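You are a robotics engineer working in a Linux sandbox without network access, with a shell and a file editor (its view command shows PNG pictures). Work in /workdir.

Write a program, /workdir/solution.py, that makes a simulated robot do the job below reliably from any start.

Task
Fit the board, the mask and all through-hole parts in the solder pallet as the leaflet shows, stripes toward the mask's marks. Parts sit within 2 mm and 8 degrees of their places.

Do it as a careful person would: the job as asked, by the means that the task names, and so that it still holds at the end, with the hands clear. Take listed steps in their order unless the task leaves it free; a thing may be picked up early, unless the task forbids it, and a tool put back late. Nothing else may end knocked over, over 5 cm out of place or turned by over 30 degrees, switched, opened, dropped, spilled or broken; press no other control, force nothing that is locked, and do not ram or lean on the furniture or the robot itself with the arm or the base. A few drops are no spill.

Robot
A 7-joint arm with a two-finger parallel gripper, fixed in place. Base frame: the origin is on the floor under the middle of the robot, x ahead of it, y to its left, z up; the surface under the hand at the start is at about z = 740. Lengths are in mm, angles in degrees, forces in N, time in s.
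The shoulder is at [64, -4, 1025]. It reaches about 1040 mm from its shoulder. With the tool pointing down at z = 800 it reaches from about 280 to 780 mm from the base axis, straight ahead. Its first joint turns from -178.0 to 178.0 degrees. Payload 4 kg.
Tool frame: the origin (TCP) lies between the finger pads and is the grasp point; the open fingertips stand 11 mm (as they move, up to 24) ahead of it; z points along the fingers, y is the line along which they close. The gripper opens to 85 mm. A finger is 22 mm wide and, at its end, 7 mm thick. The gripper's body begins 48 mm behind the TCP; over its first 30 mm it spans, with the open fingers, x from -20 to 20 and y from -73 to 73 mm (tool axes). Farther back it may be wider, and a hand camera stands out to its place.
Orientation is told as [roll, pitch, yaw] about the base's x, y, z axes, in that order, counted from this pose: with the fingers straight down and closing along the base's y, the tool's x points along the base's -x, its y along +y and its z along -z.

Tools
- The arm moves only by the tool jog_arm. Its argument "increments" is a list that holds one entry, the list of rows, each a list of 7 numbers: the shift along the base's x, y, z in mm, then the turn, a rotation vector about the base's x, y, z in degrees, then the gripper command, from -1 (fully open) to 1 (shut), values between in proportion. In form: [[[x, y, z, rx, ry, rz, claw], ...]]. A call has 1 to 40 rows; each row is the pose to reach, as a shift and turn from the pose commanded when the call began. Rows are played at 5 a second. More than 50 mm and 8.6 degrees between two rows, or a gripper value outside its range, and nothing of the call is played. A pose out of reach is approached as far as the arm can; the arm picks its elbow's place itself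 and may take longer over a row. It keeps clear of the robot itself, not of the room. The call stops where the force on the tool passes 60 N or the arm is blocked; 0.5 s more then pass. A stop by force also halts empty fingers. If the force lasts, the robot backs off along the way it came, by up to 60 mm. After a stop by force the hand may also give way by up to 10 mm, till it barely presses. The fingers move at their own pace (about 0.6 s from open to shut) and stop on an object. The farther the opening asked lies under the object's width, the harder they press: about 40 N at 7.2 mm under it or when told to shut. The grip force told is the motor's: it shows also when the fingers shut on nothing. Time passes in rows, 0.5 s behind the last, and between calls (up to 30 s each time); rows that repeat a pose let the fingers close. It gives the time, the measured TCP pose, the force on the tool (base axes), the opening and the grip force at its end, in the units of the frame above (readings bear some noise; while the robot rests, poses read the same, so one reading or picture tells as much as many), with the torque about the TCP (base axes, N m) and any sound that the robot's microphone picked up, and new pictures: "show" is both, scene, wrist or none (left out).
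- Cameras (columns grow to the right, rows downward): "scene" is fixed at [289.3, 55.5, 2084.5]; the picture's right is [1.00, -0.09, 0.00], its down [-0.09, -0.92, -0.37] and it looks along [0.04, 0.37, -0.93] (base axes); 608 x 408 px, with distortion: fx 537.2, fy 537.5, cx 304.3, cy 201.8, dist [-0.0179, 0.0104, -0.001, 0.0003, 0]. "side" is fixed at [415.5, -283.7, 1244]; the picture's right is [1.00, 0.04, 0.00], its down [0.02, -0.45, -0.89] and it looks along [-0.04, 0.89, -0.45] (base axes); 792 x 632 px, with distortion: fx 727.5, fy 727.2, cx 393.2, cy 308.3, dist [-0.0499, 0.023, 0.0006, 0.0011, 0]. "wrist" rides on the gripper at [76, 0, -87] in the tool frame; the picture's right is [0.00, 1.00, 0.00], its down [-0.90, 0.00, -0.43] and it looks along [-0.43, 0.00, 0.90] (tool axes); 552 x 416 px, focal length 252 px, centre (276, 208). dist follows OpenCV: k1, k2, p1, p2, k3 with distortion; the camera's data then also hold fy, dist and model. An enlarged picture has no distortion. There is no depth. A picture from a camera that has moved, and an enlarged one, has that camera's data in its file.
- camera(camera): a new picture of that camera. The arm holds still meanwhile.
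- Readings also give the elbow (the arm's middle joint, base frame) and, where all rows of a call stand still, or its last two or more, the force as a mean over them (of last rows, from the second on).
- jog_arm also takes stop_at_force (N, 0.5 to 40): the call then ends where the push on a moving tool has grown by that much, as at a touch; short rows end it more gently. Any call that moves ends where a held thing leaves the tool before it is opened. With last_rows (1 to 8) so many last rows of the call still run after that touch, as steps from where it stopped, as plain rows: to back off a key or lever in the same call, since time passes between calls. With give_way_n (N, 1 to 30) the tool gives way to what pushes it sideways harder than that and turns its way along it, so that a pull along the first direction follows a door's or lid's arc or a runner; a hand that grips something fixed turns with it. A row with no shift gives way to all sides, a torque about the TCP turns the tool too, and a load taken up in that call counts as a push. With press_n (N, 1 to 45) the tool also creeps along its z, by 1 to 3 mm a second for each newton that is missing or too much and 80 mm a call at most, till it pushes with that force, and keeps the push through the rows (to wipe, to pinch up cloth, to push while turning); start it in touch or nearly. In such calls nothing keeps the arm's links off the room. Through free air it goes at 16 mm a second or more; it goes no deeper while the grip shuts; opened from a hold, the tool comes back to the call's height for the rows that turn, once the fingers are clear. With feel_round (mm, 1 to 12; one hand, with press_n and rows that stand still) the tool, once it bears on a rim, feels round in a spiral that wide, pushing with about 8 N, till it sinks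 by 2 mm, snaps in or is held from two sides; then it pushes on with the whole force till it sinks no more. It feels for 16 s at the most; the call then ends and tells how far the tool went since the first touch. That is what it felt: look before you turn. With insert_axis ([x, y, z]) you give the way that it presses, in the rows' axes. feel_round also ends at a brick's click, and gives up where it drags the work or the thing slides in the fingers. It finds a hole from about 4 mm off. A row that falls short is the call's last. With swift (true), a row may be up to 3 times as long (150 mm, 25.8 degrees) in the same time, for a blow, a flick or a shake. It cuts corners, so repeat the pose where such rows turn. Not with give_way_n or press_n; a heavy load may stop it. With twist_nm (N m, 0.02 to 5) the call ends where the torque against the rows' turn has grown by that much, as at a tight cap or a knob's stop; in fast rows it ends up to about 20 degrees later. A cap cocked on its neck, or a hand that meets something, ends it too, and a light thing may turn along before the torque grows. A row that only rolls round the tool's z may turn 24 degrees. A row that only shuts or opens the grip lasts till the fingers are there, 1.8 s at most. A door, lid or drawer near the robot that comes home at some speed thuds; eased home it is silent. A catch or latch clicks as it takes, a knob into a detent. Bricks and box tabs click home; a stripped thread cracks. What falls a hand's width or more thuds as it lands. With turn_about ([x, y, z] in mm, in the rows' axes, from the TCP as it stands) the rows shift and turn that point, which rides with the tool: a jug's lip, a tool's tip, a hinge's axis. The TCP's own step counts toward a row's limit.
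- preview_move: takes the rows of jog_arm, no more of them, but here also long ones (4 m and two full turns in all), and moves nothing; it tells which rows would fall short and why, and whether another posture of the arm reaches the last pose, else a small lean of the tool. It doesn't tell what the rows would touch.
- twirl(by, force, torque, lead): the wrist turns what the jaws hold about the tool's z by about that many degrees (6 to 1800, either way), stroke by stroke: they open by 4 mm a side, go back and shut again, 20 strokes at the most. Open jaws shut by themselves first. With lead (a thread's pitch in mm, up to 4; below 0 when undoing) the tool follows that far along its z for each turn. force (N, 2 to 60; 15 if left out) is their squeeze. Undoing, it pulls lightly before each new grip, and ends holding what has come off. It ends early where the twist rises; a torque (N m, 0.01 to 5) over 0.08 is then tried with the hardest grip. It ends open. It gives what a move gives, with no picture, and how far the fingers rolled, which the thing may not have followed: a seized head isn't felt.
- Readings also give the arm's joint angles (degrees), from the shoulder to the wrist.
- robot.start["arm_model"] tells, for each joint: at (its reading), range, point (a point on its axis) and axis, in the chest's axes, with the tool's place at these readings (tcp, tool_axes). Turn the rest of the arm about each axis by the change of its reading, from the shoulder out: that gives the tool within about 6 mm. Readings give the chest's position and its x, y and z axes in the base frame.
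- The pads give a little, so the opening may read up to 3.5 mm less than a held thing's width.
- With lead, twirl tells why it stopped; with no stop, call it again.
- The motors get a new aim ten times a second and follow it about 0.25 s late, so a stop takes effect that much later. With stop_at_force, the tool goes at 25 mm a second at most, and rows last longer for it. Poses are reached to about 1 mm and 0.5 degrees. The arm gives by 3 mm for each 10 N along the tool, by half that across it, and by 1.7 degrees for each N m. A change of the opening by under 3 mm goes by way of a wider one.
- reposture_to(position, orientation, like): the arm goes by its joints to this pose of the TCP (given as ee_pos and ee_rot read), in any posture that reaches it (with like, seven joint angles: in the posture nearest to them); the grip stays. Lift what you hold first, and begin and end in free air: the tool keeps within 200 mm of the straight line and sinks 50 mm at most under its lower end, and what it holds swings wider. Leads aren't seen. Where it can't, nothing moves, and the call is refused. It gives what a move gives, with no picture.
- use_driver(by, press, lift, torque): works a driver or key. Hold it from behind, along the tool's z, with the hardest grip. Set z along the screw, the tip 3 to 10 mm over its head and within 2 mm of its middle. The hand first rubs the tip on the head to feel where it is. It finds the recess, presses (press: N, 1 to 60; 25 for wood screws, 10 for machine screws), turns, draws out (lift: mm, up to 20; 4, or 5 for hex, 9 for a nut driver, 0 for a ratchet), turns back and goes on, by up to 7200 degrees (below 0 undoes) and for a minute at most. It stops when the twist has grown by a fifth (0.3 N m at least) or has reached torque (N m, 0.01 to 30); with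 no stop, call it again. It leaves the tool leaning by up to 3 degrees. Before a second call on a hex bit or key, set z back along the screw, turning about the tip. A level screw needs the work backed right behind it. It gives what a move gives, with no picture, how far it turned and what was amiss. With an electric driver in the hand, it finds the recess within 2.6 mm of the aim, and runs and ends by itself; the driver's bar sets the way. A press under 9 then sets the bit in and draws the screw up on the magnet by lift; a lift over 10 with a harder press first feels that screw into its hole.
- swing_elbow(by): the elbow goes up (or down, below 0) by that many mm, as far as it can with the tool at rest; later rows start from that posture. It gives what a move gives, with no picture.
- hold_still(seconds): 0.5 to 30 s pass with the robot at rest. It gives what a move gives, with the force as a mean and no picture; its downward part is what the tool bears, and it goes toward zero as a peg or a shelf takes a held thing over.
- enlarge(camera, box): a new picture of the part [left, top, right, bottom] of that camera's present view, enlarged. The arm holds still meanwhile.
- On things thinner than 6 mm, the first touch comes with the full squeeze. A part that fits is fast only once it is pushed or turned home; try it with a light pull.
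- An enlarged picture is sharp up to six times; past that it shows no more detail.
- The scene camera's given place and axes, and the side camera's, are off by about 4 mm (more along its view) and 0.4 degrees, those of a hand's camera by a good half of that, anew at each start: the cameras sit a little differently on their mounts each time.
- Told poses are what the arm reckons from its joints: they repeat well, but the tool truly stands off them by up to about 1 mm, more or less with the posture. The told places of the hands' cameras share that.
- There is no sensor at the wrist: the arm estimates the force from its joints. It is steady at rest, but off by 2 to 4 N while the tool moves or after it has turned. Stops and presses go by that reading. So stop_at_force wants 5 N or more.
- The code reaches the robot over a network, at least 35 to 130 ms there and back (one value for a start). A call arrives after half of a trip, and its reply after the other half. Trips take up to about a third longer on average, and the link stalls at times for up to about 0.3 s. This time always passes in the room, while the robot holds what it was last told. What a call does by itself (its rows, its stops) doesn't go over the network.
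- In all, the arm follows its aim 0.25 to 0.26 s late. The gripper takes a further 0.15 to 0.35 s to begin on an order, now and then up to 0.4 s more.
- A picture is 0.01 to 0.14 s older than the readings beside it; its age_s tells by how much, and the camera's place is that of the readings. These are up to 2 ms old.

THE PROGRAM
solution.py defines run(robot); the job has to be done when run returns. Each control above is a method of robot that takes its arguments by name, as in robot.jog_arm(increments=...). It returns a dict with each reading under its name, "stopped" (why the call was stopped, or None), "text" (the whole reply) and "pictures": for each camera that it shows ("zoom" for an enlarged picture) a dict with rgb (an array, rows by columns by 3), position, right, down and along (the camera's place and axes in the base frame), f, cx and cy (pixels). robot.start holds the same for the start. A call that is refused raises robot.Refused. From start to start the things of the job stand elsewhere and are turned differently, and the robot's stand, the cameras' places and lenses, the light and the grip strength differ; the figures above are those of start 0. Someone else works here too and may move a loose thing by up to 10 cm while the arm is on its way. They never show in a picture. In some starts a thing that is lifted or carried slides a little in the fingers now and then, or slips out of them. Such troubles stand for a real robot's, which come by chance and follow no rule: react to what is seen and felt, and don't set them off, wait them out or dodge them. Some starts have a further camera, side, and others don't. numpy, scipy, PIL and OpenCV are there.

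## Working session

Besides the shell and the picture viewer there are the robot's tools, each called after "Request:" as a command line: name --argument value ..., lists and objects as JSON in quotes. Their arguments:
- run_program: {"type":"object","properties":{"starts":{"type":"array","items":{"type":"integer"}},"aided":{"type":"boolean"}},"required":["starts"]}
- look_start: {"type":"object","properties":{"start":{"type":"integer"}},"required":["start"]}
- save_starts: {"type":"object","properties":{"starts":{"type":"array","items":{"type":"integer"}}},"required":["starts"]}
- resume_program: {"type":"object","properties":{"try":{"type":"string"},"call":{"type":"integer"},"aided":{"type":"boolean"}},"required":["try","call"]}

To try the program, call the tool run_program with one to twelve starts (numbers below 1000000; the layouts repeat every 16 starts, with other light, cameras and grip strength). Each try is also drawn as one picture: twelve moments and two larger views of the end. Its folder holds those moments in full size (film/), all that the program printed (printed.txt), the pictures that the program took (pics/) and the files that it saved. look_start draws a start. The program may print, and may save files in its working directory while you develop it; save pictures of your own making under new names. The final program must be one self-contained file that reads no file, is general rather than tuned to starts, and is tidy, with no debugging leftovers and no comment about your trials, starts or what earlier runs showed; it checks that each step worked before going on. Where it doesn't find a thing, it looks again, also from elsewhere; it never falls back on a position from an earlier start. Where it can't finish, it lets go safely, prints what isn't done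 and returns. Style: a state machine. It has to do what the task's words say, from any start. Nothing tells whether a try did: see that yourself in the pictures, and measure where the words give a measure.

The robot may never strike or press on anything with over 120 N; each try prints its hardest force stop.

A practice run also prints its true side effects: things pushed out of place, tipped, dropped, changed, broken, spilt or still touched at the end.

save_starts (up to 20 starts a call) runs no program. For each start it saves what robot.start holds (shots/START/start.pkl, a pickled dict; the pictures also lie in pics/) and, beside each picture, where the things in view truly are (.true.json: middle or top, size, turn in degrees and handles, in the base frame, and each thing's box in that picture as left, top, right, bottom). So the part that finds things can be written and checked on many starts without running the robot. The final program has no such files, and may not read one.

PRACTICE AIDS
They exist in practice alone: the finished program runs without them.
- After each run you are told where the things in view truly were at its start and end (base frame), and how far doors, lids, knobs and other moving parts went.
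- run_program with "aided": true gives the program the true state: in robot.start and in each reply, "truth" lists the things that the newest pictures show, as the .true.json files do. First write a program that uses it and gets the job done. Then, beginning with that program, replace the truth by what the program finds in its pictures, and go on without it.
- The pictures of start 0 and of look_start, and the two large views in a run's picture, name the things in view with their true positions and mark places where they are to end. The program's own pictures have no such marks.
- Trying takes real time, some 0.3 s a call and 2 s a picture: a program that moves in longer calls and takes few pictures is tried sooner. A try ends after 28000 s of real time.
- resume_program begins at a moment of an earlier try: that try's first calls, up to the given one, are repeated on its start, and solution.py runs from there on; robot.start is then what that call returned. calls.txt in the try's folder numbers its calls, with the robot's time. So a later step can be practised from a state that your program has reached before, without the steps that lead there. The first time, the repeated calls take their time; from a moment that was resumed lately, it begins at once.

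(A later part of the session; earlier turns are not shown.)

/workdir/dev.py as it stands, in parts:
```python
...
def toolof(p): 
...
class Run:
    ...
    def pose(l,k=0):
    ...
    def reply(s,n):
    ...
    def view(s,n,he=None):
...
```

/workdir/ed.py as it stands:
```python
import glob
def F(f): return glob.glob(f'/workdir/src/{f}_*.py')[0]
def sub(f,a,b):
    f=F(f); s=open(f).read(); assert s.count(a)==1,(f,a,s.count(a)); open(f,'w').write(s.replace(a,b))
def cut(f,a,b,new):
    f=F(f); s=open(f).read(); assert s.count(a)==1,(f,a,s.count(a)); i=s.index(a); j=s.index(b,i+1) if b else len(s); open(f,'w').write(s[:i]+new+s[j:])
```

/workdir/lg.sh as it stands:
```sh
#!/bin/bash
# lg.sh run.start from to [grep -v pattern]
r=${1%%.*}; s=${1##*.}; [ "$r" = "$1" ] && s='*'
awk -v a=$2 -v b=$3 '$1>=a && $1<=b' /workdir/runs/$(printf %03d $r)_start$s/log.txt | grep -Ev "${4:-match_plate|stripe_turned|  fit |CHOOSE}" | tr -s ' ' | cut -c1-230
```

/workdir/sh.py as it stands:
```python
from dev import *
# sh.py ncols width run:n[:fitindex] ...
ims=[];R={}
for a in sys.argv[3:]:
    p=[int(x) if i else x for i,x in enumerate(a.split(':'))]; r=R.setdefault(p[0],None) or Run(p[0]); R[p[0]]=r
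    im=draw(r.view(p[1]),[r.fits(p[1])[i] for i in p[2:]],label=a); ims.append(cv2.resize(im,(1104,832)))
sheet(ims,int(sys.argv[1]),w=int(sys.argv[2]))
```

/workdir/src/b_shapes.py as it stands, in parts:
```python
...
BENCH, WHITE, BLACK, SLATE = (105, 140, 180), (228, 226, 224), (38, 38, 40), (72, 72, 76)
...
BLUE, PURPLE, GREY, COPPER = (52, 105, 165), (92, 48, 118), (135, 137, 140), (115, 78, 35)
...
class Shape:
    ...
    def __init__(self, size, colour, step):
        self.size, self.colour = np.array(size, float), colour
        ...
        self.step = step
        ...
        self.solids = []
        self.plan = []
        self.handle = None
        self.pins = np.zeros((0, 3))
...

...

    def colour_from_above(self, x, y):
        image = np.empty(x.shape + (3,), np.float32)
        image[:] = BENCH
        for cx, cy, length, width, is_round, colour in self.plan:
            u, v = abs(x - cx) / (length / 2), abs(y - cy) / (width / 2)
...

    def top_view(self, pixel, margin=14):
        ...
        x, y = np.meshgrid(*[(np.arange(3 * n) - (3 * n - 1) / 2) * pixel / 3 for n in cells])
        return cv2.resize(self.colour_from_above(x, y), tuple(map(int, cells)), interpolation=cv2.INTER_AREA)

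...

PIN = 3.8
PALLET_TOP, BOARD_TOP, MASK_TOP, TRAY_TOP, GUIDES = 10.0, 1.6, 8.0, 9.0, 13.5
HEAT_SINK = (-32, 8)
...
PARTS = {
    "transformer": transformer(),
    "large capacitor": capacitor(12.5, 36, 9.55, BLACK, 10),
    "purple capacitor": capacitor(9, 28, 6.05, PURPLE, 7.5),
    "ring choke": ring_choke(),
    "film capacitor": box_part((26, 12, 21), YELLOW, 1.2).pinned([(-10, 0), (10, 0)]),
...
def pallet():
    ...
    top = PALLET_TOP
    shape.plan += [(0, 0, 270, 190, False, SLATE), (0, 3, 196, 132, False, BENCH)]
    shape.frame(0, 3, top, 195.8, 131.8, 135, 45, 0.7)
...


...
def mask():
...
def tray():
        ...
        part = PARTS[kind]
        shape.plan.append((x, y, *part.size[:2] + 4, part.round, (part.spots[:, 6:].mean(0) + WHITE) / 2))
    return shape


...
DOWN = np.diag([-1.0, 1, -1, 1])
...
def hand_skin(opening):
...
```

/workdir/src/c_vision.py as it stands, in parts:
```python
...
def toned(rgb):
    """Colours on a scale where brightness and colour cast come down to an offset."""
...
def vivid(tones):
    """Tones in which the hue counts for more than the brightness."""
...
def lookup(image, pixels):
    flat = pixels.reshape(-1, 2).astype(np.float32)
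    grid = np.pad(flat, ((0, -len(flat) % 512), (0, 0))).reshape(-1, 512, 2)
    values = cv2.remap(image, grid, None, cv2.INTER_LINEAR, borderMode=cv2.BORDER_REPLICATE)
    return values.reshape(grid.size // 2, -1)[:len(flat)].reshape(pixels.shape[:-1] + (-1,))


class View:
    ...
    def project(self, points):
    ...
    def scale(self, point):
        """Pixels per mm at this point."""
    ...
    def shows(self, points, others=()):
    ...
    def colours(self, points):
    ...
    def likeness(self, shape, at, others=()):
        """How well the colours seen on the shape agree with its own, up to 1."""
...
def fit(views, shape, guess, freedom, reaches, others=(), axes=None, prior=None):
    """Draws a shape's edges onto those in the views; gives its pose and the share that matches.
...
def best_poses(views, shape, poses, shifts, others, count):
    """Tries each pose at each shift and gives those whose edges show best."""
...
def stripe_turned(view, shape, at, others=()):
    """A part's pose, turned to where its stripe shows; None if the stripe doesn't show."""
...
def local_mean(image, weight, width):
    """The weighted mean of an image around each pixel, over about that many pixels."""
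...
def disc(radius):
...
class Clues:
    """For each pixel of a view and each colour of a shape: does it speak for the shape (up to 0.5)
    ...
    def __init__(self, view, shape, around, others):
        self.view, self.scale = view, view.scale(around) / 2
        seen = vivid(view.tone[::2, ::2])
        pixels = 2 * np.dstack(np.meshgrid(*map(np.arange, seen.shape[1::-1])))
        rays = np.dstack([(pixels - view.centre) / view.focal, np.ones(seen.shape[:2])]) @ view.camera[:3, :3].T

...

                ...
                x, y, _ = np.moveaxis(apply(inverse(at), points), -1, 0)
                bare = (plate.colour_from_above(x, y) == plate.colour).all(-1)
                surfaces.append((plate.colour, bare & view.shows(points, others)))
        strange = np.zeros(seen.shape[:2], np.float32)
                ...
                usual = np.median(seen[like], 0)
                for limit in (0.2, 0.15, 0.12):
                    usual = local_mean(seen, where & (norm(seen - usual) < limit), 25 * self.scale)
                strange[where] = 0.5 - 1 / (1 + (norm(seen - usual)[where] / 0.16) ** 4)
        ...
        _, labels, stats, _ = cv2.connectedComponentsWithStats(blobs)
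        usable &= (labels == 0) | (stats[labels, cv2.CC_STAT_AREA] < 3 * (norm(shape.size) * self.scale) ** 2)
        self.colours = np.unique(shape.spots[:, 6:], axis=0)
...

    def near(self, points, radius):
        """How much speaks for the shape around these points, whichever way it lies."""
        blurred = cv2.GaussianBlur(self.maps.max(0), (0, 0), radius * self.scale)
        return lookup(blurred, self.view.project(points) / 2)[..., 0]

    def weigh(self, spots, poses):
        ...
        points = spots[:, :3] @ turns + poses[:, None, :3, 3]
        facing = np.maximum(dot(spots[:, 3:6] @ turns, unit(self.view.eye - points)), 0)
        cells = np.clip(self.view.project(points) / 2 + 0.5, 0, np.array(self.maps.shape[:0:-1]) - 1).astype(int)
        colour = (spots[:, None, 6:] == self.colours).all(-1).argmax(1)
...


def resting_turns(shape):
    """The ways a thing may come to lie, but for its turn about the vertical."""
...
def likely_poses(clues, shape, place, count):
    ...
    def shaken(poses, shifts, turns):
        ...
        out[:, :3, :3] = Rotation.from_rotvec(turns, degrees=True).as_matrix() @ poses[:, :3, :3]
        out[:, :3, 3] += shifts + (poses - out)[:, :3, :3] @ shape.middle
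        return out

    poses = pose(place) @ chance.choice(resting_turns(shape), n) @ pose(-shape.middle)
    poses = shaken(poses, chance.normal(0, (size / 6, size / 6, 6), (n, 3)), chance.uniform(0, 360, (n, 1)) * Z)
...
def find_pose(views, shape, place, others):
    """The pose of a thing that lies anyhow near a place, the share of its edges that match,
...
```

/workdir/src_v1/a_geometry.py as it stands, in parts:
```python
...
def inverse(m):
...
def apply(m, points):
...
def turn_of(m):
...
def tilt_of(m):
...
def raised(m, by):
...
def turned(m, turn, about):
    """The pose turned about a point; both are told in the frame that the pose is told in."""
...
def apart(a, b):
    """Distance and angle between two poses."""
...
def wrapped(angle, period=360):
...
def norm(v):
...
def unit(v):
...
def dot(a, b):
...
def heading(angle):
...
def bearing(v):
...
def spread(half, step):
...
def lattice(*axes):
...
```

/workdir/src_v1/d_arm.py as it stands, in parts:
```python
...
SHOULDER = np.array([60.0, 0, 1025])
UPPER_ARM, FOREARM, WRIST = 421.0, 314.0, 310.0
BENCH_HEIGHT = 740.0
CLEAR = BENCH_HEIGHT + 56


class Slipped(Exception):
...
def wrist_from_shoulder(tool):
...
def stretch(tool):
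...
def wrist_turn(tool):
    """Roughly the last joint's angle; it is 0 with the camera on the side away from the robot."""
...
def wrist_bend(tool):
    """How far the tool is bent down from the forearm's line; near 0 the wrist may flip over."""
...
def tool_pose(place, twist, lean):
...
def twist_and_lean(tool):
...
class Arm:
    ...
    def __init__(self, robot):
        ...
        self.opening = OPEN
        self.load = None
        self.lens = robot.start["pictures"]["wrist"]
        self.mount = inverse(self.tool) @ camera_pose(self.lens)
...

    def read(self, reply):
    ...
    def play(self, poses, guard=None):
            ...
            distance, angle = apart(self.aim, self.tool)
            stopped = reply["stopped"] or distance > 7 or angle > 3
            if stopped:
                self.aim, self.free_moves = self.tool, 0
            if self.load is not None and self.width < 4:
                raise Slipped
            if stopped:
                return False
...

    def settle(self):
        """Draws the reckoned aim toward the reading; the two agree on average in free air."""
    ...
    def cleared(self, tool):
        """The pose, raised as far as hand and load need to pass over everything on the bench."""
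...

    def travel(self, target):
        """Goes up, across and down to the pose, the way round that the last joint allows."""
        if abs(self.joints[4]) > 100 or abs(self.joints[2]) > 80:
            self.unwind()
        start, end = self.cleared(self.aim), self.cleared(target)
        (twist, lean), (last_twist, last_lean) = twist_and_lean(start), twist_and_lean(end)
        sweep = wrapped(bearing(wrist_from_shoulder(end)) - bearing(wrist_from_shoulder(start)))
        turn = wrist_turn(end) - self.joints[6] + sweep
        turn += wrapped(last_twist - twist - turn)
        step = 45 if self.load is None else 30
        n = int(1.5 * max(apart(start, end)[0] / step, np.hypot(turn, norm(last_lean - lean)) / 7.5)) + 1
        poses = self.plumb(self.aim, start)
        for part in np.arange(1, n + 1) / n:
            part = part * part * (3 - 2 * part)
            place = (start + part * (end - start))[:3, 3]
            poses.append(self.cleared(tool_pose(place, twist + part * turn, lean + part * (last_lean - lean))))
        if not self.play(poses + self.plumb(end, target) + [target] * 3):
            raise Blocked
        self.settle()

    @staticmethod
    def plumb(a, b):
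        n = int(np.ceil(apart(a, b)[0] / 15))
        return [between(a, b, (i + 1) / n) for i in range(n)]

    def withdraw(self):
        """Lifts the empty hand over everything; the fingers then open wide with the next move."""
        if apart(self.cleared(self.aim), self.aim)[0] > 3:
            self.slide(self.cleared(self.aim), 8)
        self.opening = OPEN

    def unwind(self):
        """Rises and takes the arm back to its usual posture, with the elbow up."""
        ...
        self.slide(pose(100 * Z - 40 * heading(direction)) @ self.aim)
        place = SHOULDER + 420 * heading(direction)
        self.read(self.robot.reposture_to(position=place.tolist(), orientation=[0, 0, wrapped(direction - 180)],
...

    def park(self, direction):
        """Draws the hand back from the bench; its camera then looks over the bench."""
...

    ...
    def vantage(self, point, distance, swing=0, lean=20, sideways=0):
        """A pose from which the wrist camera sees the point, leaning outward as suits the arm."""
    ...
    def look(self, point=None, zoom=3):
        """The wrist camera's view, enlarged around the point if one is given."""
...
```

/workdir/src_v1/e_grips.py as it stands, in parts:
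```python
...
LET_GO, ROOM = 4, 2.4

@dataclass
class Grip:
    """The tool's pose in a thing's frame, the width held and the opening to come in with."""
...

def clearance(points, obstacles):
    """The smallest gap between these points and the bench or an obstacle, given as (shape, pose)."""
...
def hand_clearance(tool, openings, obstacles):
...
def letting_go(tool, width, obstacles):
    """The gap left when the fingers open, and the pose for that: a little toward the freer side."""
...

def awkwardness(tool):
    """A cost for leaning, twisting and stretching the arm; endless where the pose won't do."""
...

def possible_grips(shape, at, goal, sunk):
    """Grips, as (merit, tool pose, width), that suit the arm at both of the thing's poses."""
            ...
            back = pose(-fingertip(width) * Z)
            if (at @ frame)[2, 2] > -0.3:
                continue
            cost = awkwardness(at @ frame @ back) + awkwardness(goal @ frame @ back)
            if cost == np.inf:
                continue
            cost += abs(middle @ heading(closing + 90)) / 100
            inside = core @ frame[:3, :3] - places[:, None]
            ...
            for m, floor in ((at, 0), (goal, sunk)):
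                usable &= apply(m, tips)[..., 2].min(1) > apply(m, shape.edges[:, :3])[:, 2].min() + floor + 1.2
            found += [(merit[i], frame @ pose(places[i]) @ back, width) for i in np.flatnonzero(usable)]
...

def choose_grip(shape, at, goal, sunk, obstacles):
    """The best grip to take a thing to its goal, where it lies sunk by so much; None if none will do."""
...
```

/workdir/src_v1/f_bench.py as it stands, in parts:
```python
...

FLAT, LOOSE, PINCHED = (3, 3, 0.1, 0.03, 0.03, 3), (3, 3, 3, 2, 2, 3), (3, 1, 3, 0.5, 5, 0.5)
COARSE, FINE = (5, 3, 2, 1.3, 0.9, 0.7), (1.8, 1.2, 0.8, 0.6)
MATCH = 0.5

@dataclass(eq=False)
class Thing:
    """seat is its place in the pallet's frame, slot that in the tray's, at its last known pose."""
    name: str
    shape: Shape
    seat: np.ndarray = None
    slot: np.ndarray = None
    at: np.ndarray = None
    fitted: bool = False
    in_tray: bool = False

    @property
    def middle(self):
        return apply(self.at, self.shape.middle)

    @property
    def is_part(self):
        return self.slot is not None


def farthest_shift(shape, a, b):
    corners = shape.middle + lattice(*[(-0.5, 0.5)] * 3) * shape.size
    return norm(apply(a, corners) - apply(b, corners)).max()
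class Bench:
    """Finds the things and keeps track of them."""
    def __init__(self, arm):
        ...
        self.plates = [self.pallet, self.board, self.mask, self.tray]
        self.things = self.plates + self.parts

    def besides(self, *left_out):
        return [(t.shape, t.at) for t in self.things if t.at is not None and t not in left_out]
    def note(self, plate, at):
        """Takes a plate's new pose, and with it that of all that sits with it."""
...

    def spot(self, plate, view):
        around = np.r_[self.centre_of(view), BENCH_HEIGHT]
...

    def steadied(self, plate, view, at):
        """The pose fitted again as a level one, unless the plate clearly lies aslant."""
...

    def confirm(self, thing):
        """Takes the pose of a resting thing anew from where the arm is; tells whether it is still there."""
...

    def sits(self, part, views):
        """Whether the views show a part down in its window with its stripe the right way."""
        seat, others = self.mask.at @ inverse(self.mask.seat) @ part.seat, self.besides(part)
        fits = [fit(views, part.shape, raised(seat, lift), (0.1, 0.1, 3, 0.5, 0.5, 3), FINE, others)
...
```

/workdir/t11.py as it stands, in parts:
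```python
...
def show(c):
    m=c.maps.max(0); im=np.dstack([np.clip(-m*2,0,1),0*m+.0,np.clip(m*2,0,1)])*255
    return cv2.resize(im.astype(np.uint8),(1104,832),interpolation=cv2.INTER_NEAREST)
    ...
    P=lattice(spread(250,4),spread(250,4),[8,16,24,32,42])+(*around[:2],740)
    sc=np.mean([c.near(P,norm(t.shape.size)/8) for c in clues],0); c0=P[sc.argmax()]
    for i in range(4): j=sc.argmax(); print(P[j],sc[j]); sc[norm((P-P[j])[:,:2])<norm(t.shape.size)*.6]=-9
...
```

View /workdir/v/a.png

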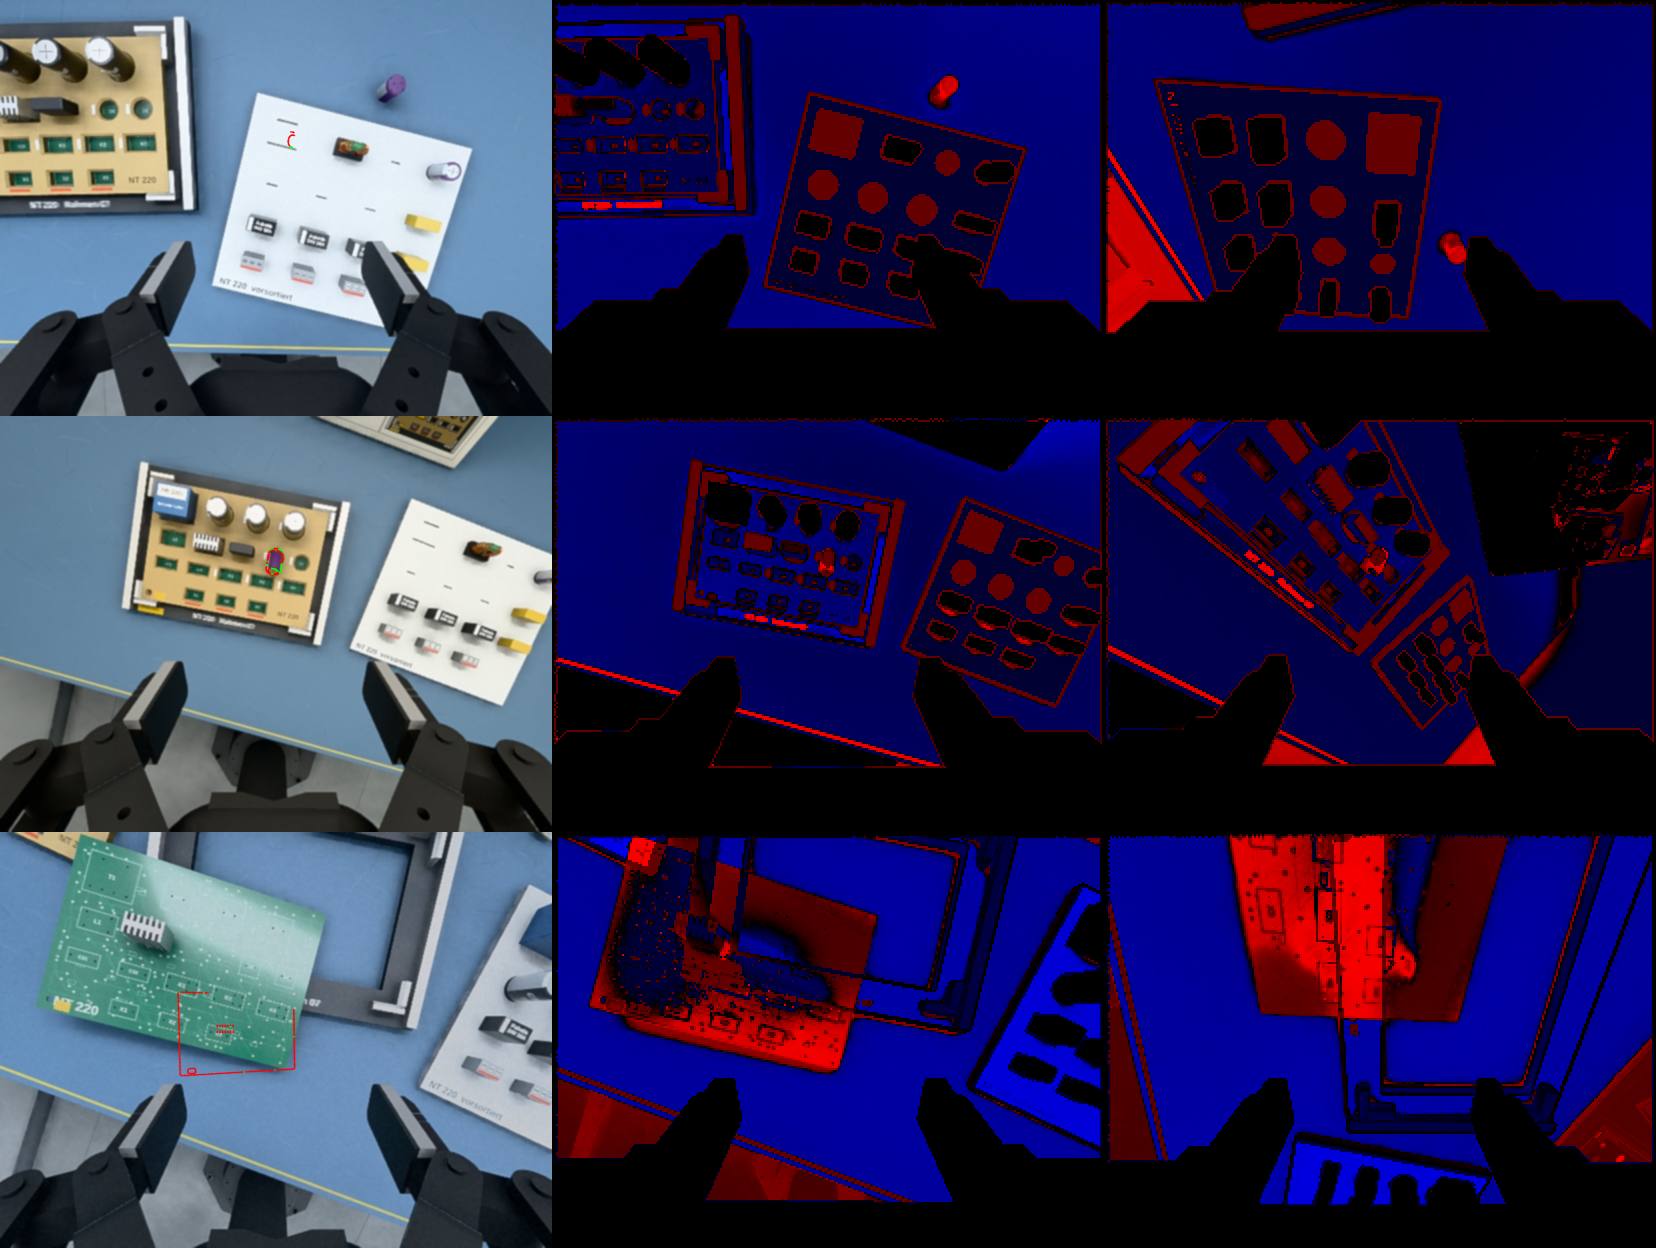

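```bash
cd /workdir && python3 - <<'E'
from ed import *
sub('c','''                bare = (plate.colour_from_above(x, y) == plate.colour).all(-1)
''','''                bare = (plate.colour_from_above(x, y, plate.plan) == plate.colour).all(-1)
''')
sub('b','''    def colour_from_above(self, x, y):''','''    @staticmethod
    def colour_from_above(x, y, plan):''')
sub('b','colour in self.plan:','colour in plan:')
sub('b','''        return cv2.resize(self.colour_from_above(x, y), tuple(map(int, cells)), interpolation=cv2.INTER_AREA)''','''        image = self.colour_from_above(x, y, self.plan + self.cargo)
        return cv2.resize(image, tuple(map(int, cells)), interpolation=cv2.INTER_AREA)''')
sub('b','''        self.plan = []
''','''        self.plan, self.cargo = [], []
''')
sub('b','shape.plan.append((x, y, *part.size[:2] + 4','shape.cargo.append((x, y, *part.size[:2] + 4')
sub('b','(0, 3, 196, 132, False, BENCH)]','(0, 3, 196, 132, False, BENCH),\n                   (0, -89, 90, 7, False, GREY)]')
sub('c','''                for limit in (0.2, 0.15, 0.12):
                    usual = local_mean(seen, where & (norm(seen - usual) < limit), 25 * self.scale)''','''                for limit in (0.18, 0.13, 0.1):
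                    usual = local_mean(seen, where & (norm(seen - usual) < limit), 0.6 * size)''')
sub('c','''        seen = vivid(view.tone[::2, ::2])
''','''        seen, size = vivid(view.tone[::2, ::2]), norm(shape.size) * self.scale
''')
sub('c','(stats[labels, cv2.CC_STAT_AREA] < 3 * (norm(shape.size) * self.scale) ** 2)','(norm(stats[:, 2:4]) < 2.5 * size)[labels]')
sub('c','''    def near(self, points, radius):
        """How much speaks for the shape around these points, whichever way it lies."""
        blurred = cv2.GaussianBlur(self.maps.max(0), (0, 0), radius * self.scale)
        return lookup(blurred, self.view.project(points) / 2)[..., 0]
''','''    def near(self, points):
        """How much speaks for the shape around these points, whichever way it lies."""
        return lookup(self.haze, self.view.project(points) / 2)[..., 0] * self.view.shows(points)
''')
sub('c','''.astype(np.float32)

    def near''','''.astype(np.float32)
        self.haze = cv2.GaussianBlur(self.maps[norm(self.colours - shape.colour).argmin()], (0, 0), size / 8)

    def near''')
sub('c','''        facing = np.maximum(dot(spots[:, 3:6] @ turns, unit(self.view.eye - points)), 0)
''','''        rays = self.view.eye - points
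        facing = np.maximum(dot(spots[:, 3:6] @ turns, rays), 0) * self.distance ** 2 / norm(rays) ** 3
''')
sub('c','self.view, self.scale = view, view.scale(around) / 2','self.view, self.scale, self.distance = view, view.scale(around) / 2, norm(around - view.eye)')
sub('c','''+ (poses - out)[:, :3, :3] @ shape.middle
''','''+ (poses - out)[:, :3, :3] @ shape.middle
        lowest = (out[:, 2, :3] @ spots[:150, :3].T).min(1)
        out[:, 2, 3] = np.clip(out[:, 2, 3], BENCH_HEIGHT - lowest, CLEAR - 8 - lowest)
''')
sub('d','''BENCH_HEIGHT = 740.0
CLEAR = BENCH_HEIGHT + 56
''','')
sub('b','''PIN = 3.8
''','''BENCH_HEIGHT = 740.0
CLEAR = BENCH_HEIGHT + 56
PIN = 3.8
''')
E
sed -i 's/c.near(P,norm(t.shape.size)\/8)/c.near(P)/; s/m=c.maps.max(0);/m=c.maps[norm(c.colours-c.main).argmin()] if hasattr(c,"main") else c.maps.max(0);/' t11.py; python3 t11.py
```

```text
4.133685827255249
[614. 410. 764.] 0.200527
[590. 414. 782.] 0.005456832
[602. 634. 772.] 0.0011909792
[250. 202. 748.] 0.0
11.6 [614.98 410.68 754.76] 52.38549436015344 178.1580800622168 0.7884187082405345 0.1629201754027627 6.700877666473389
4.7851033210754395
[370. 573. 772.] 0.209779
[274. 349. 782.] 0.01276607
[294. 333. 782.] 0.0034434886
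[126. 333. 756.] 0.0
12.8 [373.15 578.99 765.87] -53.75657513692558 64.39330577780197 0.6230842911877394 0.1929681676924816 8.214457273483276
3.2398228645324707
[238. 596. 748.] 0.30624458
[170. 416. 782.] 0.05013432
[210. 756. 748.] 0.036941823
[ 30. 540. 782.] 0.028141508
11.2 [241.69 621.35 762.18] -38.31758070405217 7.70058787902478 0.9359296482412061 0.4269184819697626 7.336843252182007
```

```bash
cd /workdir && python3 - <<'E'
from ed import *
# ---- arm
sub('d','''            stopped = reply["stopped"] or distance > 7 or angle > 3
''','''            self.struck = bool(reply["stopped"])
            stopped = self.struck or distance > 7 or angle > 3
''')
sub('d','''        self.load = None
        self.lens''','''        self.load, self.struck = None, False
        self.lens''')
cut('d','    def travel(self, target):','    @staticmethod\n    def plumb','''    def travel(self, target):
        """Goes up, across and down to the pose; where the joints don't follow, in another posture."""
        for attempt in range(3):
            distance, angle = apart(self.cleared(self.aim), self.cleared(target))
            near = distance < 30 and angle < 25
            if attempt == 2 or not near and (abs(self.joints[4]) > 100 or abs(self.joints[2]) > 80):
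                self.unwind()
            if attempt == 2:
                self.reposture(raised(self.cleared(target), 80))
            if self.play(self.route(target, near or attempt == 2)):
                return self.settle()
            if self.struck:
                break
        raise Blocked

    def route(self, target, near):
        """The poses on the way; unless the target is near, the hand turns the way that the last joint allows."""
        start, end = self.cleared(self.aim), self.cleared(target)
        (twist, lean), (last_twist, last_lean) = twist_and_lean(start), twist_and_lean(end)
        sweep = wrapped(bearing(wrist_from_shoulder(end)) - bearing(wrist_from_shoulder(start)))
        turn = 0 if near else wrist_turn(end) - self.joints[6] + sweep
        turn += wrapped(last_twist - twist - turn)
        step = 45 if self.load is None else 30
        n = int(1.5 * max(apart(start, end)[0] / step, np.hypot(turn, norm(last_lean - lean)) / 7.5)) + 1
        poses = self.plumb(self.aim, start)
        for part in np.arange(1, n + 1) / n:
            part = part * part * (3 - 2 * part)
            place = (start + part * (end - start))[:3, 3]
            poses.append(self.cleared(tool_pose(place, twist + part * turn, lean + part * (last_lean - lean))))
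        return poses + self.plumb(end, target) + [target] * 3

''')
cut('d','''        place = SHOULDER + 420''','    def park','''        self.reposture(tool_pose(SHOULDER + 420 * heading(direction), direction - 180, (0, 0, 0)))

    def reposture(self, tool):
        like = [bearing(wrist_from_shoulder(tool)), 20, 0, 90, 0, wrist_bend(tool), wrist_turn(tool)]
        angles = Rotation.from_matrix((tool @ DOWN)[:3, :3]).as_euler("xyz", degrees=True)
        self.read(self.robot.reposture_to(position=tool[:3, 3].tolist(), orientation=angles.tolist(),
                                          like=np.array(like).tolist()))
        self.aim, self.free_moves = self.tool, 1

''')
sub('d','''            if self.load is not None and self.width < 4:
                raise Slipped
''','''            if self.load is not None and self.width < 4:
                raise Slipped
''')
# ---- grips
cut('e','@dataclass\nclass Grip','def clearance','''@dataclass(eq=False)
class Berth:
    """A place to put a thing: its pose on a plate, how deep it is sunk there, and the cost of the detour."""
    plate: "Thing"
    on_plate: np.ndarray
    sunk: float
    detour: float

    @property
    def at(self):
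        return self.plate.at @ self.on_plate


@dataclass
class Grip:
    """The tool's pose in a thing's frame, the width held and the opening to come in with."""
    tool: np.ndarray
    width: int
    opening: int


''')
cut('e','def awkwardness(tool)','def possible_grips','''def intrusion(tool, fence):
    """How far the hand reaches over ground where something stands that isn't known, from 0 to 1."""
    marks = apply(tool, [(85, 0, -104), (0, 0, -120), (0, 0, -250), (0, 55, -70), (0, -55, -70)])
    return 1 - norm(marks[:, None, :2] - fence[:, :2]).min(initial=35) / 35


def awkwardness(tool, fence):
    """A cost for leaning, twisting and stretching the arm; endless where the pose won't do."""
    lean, turn, span = tilt_of(tool @ DOWN), abs(wrist_turn(tool)), max(stretch(tool), stretch(raised(tool, 55)))
    if lean > 68 or turn > 140 or not 330 < span < 722:
        return np.inf
    strains = lean / 120, turn / 500, max(span - 670, 0) / 100, np.clip(15 - wrist_bend(tool), 0, 30) / 70
    return lean / 1000 + norm(strains) ** 2 + 3 * intrusion(tool, fence) ** 2


''')
sub('e','def possible_grips(shape, at, goal, sunk):','def possible_grips(shape, at, goal, sunk, fence):')
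sub('e','cost = awkwardness(at @ frame @ back) + awkwardness(goal @ frame @ back)','cost = sum(awkwardness(m @ frame @ back, fence) for m in (at, goal))')
sub('e','''            if (at @ frame)[2, 2] > -0.3:''','''            if max((m @ frame)[2, 2] for m in (at, goal)) > -0.3:''')
sub('e','cost += abs(middle @ heading(closing + 90)) / 100','cost += abs(middle @ heading(closing + 90)) / 100 + (across @ at[2, :3]) ** 2')
sub('e','apply(m, shape.edges[:, :3])[:, 2].min()','apply(m, shape.spots[:, :3])[:, 2].min()')
cut('e','def choose_grip',None,'''def choose_grip(shape, at, berths, obstacles, fence):
    """The best grip for a thing, and the berth to take it to; both are None if no grip will do."""
    best, best_merit, rooms = (None, None), -np.inf, {}

    def room(tool, width, play):
        key = tool.tobytes(), play
        if key not in rooms:
            rooms[key] = min(hand_clearance(at @ tool, [width, width + 2 * play], obstacles), ROOM)
        return rooms[key]

    for berth in berths:
        if -berth.detour <= best_merit:
            continue
        for merit, tool, width in possible_grips(shape, at, berth.at, berth.sunk, fence):
            if merit - berth.detour <= best_merit:
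                break
            if room(tool, width, 2) <= 0.5:
                continue
            gap = letting_go(berth.at @ tool, width, obstacles)[0]
            if gap < -0.6 or shape.distance(apply(tool, hand_skin(width + LET_GO))).min() < 1.4:
                continue
            for play in (6, 4, 3, 2):
                spare = room(tool, width, play)
                total = merit - berth.detour - 0.12 * (2 * ROOM - spare - gap) - 0.005 * (6 - play) ** 2
                if spare > 0.5 and total > best_merit:
                    best, best_merit = (Grip(tool, width, width + 2 * play), berth), total
                if spare == ROOM:
                    break
    return best


def choose_berth(held, width, planned, berths, obstacles, fence):
    """The berth that suits a thing best, as it has come to sit in the fingers."""
    def cost(berth):
        tool = berth.at @ inverse(held)
        strain = awkwardness(tool, fence)
        if strain == np.inf or letting_go(tool, width, obstacles)[0] < -2:
            return np.inf
        return berth.detour + strain / 2 + 0.1 * (berth is not planned)

    return min([planned, *berths], key=cost)
''')
# ---- bench
sub('f','''        self.things = self.plates + self.parts
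''','''        self.things = self.plates + self.parts
        self.fence = np.zeros((0, 3))
''')
sub('f','''    def spot(self, plate, view):''','''    def berths(self, thing):
        """A thing's own place, then places to stand or lay it so as to grip it anew."""
        shape, sunk = thing.shape, MASK_TOP * thing.is_part
        yield Berth(self.pallet, thing.seat, sunk, 0)
        if not thing.is_part:
            return
        spots = [thing.slot[:3, 3], self.parts[0].slot[:3, 3]]
        if len(shape.pins) > 2:
            for spot, yaw in product(spots, range(0, 360, 45)):
                yield Berth(self.tray, pose(spot + PIN * Z, (yaw + 20) * Z), 0, 1 + abs(wrapped(yaw + 20)) / 900)
        else:
            yield Berth(self.pallet, thing.seat @ pose(turn=180 * Z), sunk, 1)
            for yaw in (0, 180):
                yield Berth(self.tray, thing.slot @ pose(turn=yaw * Z), 0, 1.1)
        for yaw in range(30, 360 * shape.round, 30):
            yield Berth(self.pallet, thing.seat @ pose(PIN * Z, yaw * Z), sunk, 1.5)
        outward = heading(bearing(thing.middle - SHOULDER))
        upmost = pose(turn=-bearing((Z + 0.1 * outward) @ thing.at[:3, :3]) * shape.round * Z)
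        for spot, yaw, side in product(spots, (-120, -90, -60, 60, 90, 120), resting_turns(shape)[2:]):
            lying = pose(turn=yaw * Z) @ side @ upmost @ pose(-shape.middle)
            yield Berth(self.tray, pose(spot - apply(lying, shape.spots[:, :3])[:, 2].min() * Z) @ lying, 0, 3)

    def fence_off(self, view):
        """Notes the ground behind the pallet that isn't bare bench: the leaflet stands there."""
        xs, ys = spread(450, 10), np.arange(120, 420, 10)
        ground = apply(pose(self.pallet.at[:3, 3], (bearing(self.pallet.middle) - 90) * Z), lattice(xs, ys, [0]))
        seen = vivid(view.colours(ground))
        bare = norm(seen - vivid(toned(BENCH))) < 0.35
        taken = view.shows(ground) & (norm(seen - np.median(seen[bare] if bare.any() else seen, 0)) > 0.2)
        for shape, at in self.besides():
            taken &= shape.distance(apply(inverse(at), ground)) > 35
        taken = cv2.morphologyEx(taken.reshape(len(xs), len(ys)).astype(np.uint8), cv2.MORPH_OPEN, disc(1))
        self.fence = ground[taken.ravel() > 0]

    def spot(self, plate, view):''')
sub('f','''    def steadied(self, plate, view, at):''','''    def views_of(self, point, distance, zoom=None):
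        """Views of a point from four sides, as far as the arm can get there."""
        arm, views = self.arm, []
        for lean, sideways in ((20, -32), (-10, 0), (20, 32), (40, 0)):
            tools = [arm.vantage(point, distance, 0, lean + more, sideways) for more in (0, 15, 30, 45)]
            tools = [tool for tool in tools if intrusion(tool, self.fence) == 0 and 330 < stretch(tool) < 700]
            if tools:
                arm.travel(tools[0])
                views.append(arm.look(point, zoom) if zoom else arm.look())
        return views

    def identify(self, thing, place):
        """Takes the pose of a thing that lies anyhow at this place; tells whether it is there."""
        shape, others = thing.shape, self.besides(thing)
        views = self.views_of(place, *((190, 2.8) if thing.is_part else (280,)))
        if len(views) < 2:
            return False
        at, share, support = find_pose(views, shape, place, others)
        if share < MATCH or support < 0.02:
            return False
        striped = stripe_turned(max(views, key=lambda view: unit(view.eye - place) @ at[:3, 2]), shape, at, others)
        thing.at = at if striped is None else striped
        return True

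    def search(self, thing):
        """Looks for a thing where it was last seen, then farther and farther afield."""
        others, last = self.besides(thing), thing.middle
        rings = [last + 260 * heading(bearing(last - SHOULDER) + angle) for angle in (-90, 90, -30, 30, 180)]
        for centre in (last, self.tray.middle, self.pallet.middle, *rings):
            centre = np.r_[centre[:2], BENCH_HEIGHT]
            places = centre + lattice(spread(240, 4), spread(240, 4), [8, 16, 24, 32, 42])
            votes = np.zeros(len(places))
            for view in self.views_of(centre, 320):
                votes += Clues(view, thing.shape, centre, others).near(places)
            for _ in range(3):
                place = places[votes.argmax()]
                if votes.max() > 0.2 and self.identify(thing, place):
                    return True
                votes[norm((places - place)[:, :2]) < 0.6 * norm(thing.shape.size)] = 0
        return False

    def steadied(self, plate, view, at):''')
cut('f','    def confirm(self, thing):','    def sits','''    def track_tray(self, view):
        """Takes the tray's pose anew from a view; tells whether it was seen."""
        tray = self.tray
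        at, share = fit([view], tray.shape, tray.at, FLAT, COARSE[1:], self.besides(tray))
        if share > MATCH:
            self.note(tray, at)
        return share > MATCH

    def confirm(self, thing):
        """Takes the pose of a resting thing anew from where the arm is; tells whether it is still there."""
        shape, others = thing.shape, self.besides(thing)
        view = self.arm.look(thing.middle if thing.is_part else None)
        at, share = fit([view], shape, thing.at, (3, 3, 0.1, 0.1, 0.1, 4), COARSE[1:], others)
        if share < MATCH:
            return False
        striped = stripe_turned(view, shape, at, others) if tilt_of(at) < 30 else None
        thing.at = at if striped is None else striped
        return True

    def in_hand(self, thing, wide, expected, in_doubt):
        """The pose of the held thing. As a rule it can only have sunk between the pads; where that
        doesn't explain the picture, or in doubt, it may also have shifted and turned between them.
        """
        shape, tool = thing.shape, self.arm.tool
        pivot = apply(expected, shape.handle[0])
        close = self.arm.look(pivot) if thing.is_part else wide
        plumb = pose(turn=(bearing(tool[:3, 1]) - 90) * Z)

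        def best(starts, freedom):
            fits = [fit([close], shape, start, freedom, FINE, axes=plumb) for start in starts]
            return max(((at, share, share + close.likeness(shape, at) - sum(apart(at, expected)) / 150)
                        for at, share in fits), key=lambda result: result[2])

        at, share, merit = best([raised(expected, -sunk) for sunk in range(-4, 12, 2)],
                                SUNK if thing.is_part else PINCHED)
        if share < 0.6 or in_doubt:
            angles = spread(40, 4) if thing.is_part else spread(15, 1)
            poses = [turned(expected, angle * tool[:3, 1], pivot) for angle in angles]
            shifts = lattice(spread(9, 0.9), [0], spread(11, 0.9)) @ plumb[:3, :3].T
            other = best([at] + best_poses([wide], shape, poses, shifts, (), 8), PINCHED)
            if other[1] > MATCH and other[2] > merit + (0.03 if in_doubt else 0.15):
                at = other[0]
        striped = stripe_turned(close, shape, at) if tilt_of(at) < 45 else None
        return at if striped is None else striped

    def seat_of(self, thing):
        return self.pallet.at @ thing.seat

''')
sub('f','''FLAT, LOOSE, PINCHED = (3, 3, 0.1, 0.03, 0.03, 3), (3, 3, 3, 2, 2, 3), (3, 1, 3, 0.5, 5, 0.5)
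''','''FLAT, LOOSE = (3, 3, 0.1, 0.03, 0.03, 3), (3, 3, 3, 2, 2, 3)
SUNK, PINCHED = (0.02, 1, 3, 0.3, 0.1, 0.5), (1, 1, 3, 0.5, 3, 0.5)
''')
sub('f','seat, others = self.mask.at @ inverse(self.mask.seat) @ part.seat, self.besides(part)','seat, others = self.seat_of(part), self.besides(part)')
E
cat > t12.py <<'E'
# in_hand replay on old runs
from dev import *
from multiprocessing import Pool
def one(k):
    r=Run(k); out=[]; conf=None; lastfit=None
    class A: pass
    b=Bench(A())
    for l in r.log:
        m=re.match(r'\s*(\d+)\s+(fit|stripe_turned|confirm|in_hand) (.*?) = ',l)
        if 'CARRY' in l and conf is not None: n=int(l.split()[0]); held=inverse(toolof(r.rec[n][2]))@conf; conf=None; fresh=True
        if not m: continue
        if m[2] in('fit','stripe_turned') and 'None' not in l: lastfit=r.pose(l)
        if m[2]=='confirm' and 'True' in l: conf=lastfit
        if m[2]=='in_hand' and fresh:
            fresh=False; n=int(m[1]); t=next(t for t in b.things if t.name==m[3]); close=r.view(n); wide=r.view(n-1) if t.is_part else close
            b.arm.tool=close.tool; b.arm.look=lambda p:close; ex=close.tool@held
            at=b.in_hand(t,wide,ex,False); pl=pose(turn=(bearing(close.tool[:3,1])-90)*Z); c=t.shape.handle[0]
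            sh=fit([close],t.shape,at,[.01]*6,[.6])[1]
            out.append((k,n,m[3],(apply(at,c)-apply(ex,c))@pl[:3,:3],turn_of(at@inverse(ex))@pl[:3,:3],sh))
    return out
ks=[f'11.{i}' for i in range(3,8)]+[f'12.{i}' for i in range(8,16)]
res=sum(Pool(8).map(one,ks),[])
for name in [*PARTS,'board','mask']:
    a=np.array([np.r_[x[3],x[4],x[5]] for x in res if x[2]==name]); print(name,len(a),'med',np.median(a,0),'sd',a.std(0),'minshare',a[:,6].min().round(2))
for x in res:
    if norm(x[3])>1.3 or norm(x[4])>2: print(*x)
E
nproc; time python3 t12.py
```

```text
2
transformer 13 med [-0.   -0.3  -0.07 -0.02  0.02 -0.02  0.96] sd [0.   0.4  0.71 0.03 0.02 0.08 0.03] minshare 0.88
large capacitor 37 med [ 0.   -0.13  0.04  0.    0.01 -0.03  0.89] sd [0.   0.48 0.44 0.06 0.01 0.14 0.05] minshare 0.77
purple capacitor 23 med [ 0.   -0.14  0.11  0.01  0.   -0.09  0.92] sd [0.   0.57 0.46 0.03 0.   2.83 0.03] minshare 0.86
ring choke 12 med [ 0.    0.01  0.68  0.   -0.    0.03  0.81] sd [0.   0.62 0.83 0.02 0.   0.07 0.05] minshare 0.7
film capacitor 23 med [-0.    0.05  0.16  0.02  0.01  0.02  0.91] sd [0.   0.42 0.82 0.04 0.   0.05 0.05] minshare 0.8
relay 36 med [ 0.   -0.15 -0.01  0.01 -0.    0.02  0.85] sd [0.   0.47 0.67 0.02 0.01 0.08 0.08] minshare 0.67
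screw terminal 36 med [ 0.   -0.06  0.17 -0.01 -0.    0.04  0.86] sd [0.   0.29 0.33 0.04 0.01 0.1  0.03] minshare 0.78
board 13 med [-0.28 -0.03 -0.32  0.12 -0.04 -0.1   0.99] sd [0.39 0.42 0.23 0.07 0.09 0.06 0.02] minshare 0.93
mask 13 med [ 0.04 -0.17 -0.24  0.01  0.06 -0.04  0.86] sd [0.13 0.24 0.23 0.05 0.09 0.1  0.02] minshare 0.8
11.3 184 ring choke [-0.   -1.21  1.77] [-0.06  0.    0.15] 0.6970509383378016
11.6 202 film capacitor [-0.   -0.02 -2.37] [0.02 0.01 0.04] 0.9259036144578314
11.6 261 relay [ 0.    0.16 -3.39] [-0.   -0.01  0.01] 0.914857386121754
11.7 73 transformer [-0.   -0.3  -1.97] [-0.03 -0.02  0.18] 0.8757062146892656
12.9 186 ring choke [ 0.   -0.28  1.88] [ 0.   -0.01 -0.02] 0.8205741626794258
12.11 149 purple capacitor [ 0.   -1.33  0.15] [ 0.05 -0.   -0.52] 0.9588100686498855
12.12 142 purple capacitor [ 0.   -0.49  0.4 ] [ 0.04  0.   13.76] 0.8966789667896679
12.12 202 film capacitor [-0.   -0.36 -2.55] [ 0.04 -0.    0.05] 0.8740963855421688
real	0m10.348s
user	0m19.492s
sys	0m0.620s
```

```bash
cd /workdir && ./lg.sh 12.12 134 148 "match_plate|CHOOSE|  fit |jog"; ./lg.sh 11.3 174 190 "match_plate|CHOOSE|  fit |jog|stripe"; python3 - <<'E'
from dev import *
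for k,ns,nm in (('12.12',(135,137,142),'purple'),('11.3',(179,184),'choke'),('12.9',(181,186),'choke'),('11.7',(68,73),'transf')):
    r=Run(k)
    for n in ns: print(k,n,[(apply(inverse(r.view(n).tool),t['centre']),t['yaw'],t['tilt']) for t in r.rec[n][2]['truth'] if nm in t['name']][:1])
E
python3 sh.py 3 552 12.12:137 12.12:142 11.3:184
```

```text
135 stripe_turned purple capacitor = [563.84 380.71 749.8 ] [ 0. 0. -49.94] 
135 confirm purple capacitor = True 
135 == GRASP 6 purple capacitor t 218.2
137 stripe_turned purple capacitor = [564.2 380.67 749.8 ] [ 0.01 -0. -49.71] 
137 confirm purple capacitor = True 
138 == CARRY 6 purple capacitor t 222.7
140 == ALIGN 6 purple capacitor t 229.0
142 stripe_turned purple capacitor = [351.6 580.29 800.01] [ 0.01 -0.01 -38.38] 
142 in_hand purple capacitor = [351.6 580.29 800.01] [ 0.01 -0.01 -38.38] slid [-0.02 -0.44 -0.01] [ 0.02 0.05 -13.53] 
143 track_pallet purple capacitor = True 
143 == INSERT 6 purple capacitor t 229.0
146 height_left = 0.89 
146 == RELEASE 6 purple capacitor t 236.2
174 sits purple capacitor = True 
174 == APPROACH 8 ring choke t 278.1
174 choose_grip ring choke = Grip [ 0. -1.81 35.73] [ 0. 5. -90.] 29 41 
176 confirm ring choke = True 
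176 == GRASP 8 ring choke t 282.7
178 confirm ring choke = True 
179 == CARRY 8 ring choke t 287.6
182 == ALIGN 8 ring choke t 295.5
184 in_hand ring choke = [267.08 652.58 795.19] [ 4.93 0.02 -41.66] slid [-4. -0.16 4.33] [ 0.04 4.83 -0.13] 
185 track_pallet ring choke = True 
185 == INSERT 8 ring choke t 295.5
188 height_left = 3.42 
188 == COAX 8 ring choke t 303.1
188 height_left = 3.42 
189 !! stopped in row 2: it sank and bears again, or is held from two sides; the commanded pose is now the measured one {'the tool went since the first touch': [1.2, -3.9, -5.8], 'stopped in row 2': 'it sank and bears again, or is
189 height_left = -2.47 
189 == RELEASE 8 ring choke t 310.0
12.12 135 [(array([ 0.17,  0.55, 59.4 ]), -50.0, 0)]
12.12 137 [(array([ 0.26,  0.17, 25.1 ]), -50.0, 0)]
12.12 142 [(array([-0.54, -0.09, 24.5 ]), -38.0, 0)]Traceback (most recent call last):
  File "<stdin>", line 4, in <module>
  File "/workdir/dev.py", line 42, in view
    p=next(iter(s.reply(n)['pictures'].values())); last=next(r for k,kw,r in s.rec[n::-1] if 'ee_pos' in r)
StopIteration
```

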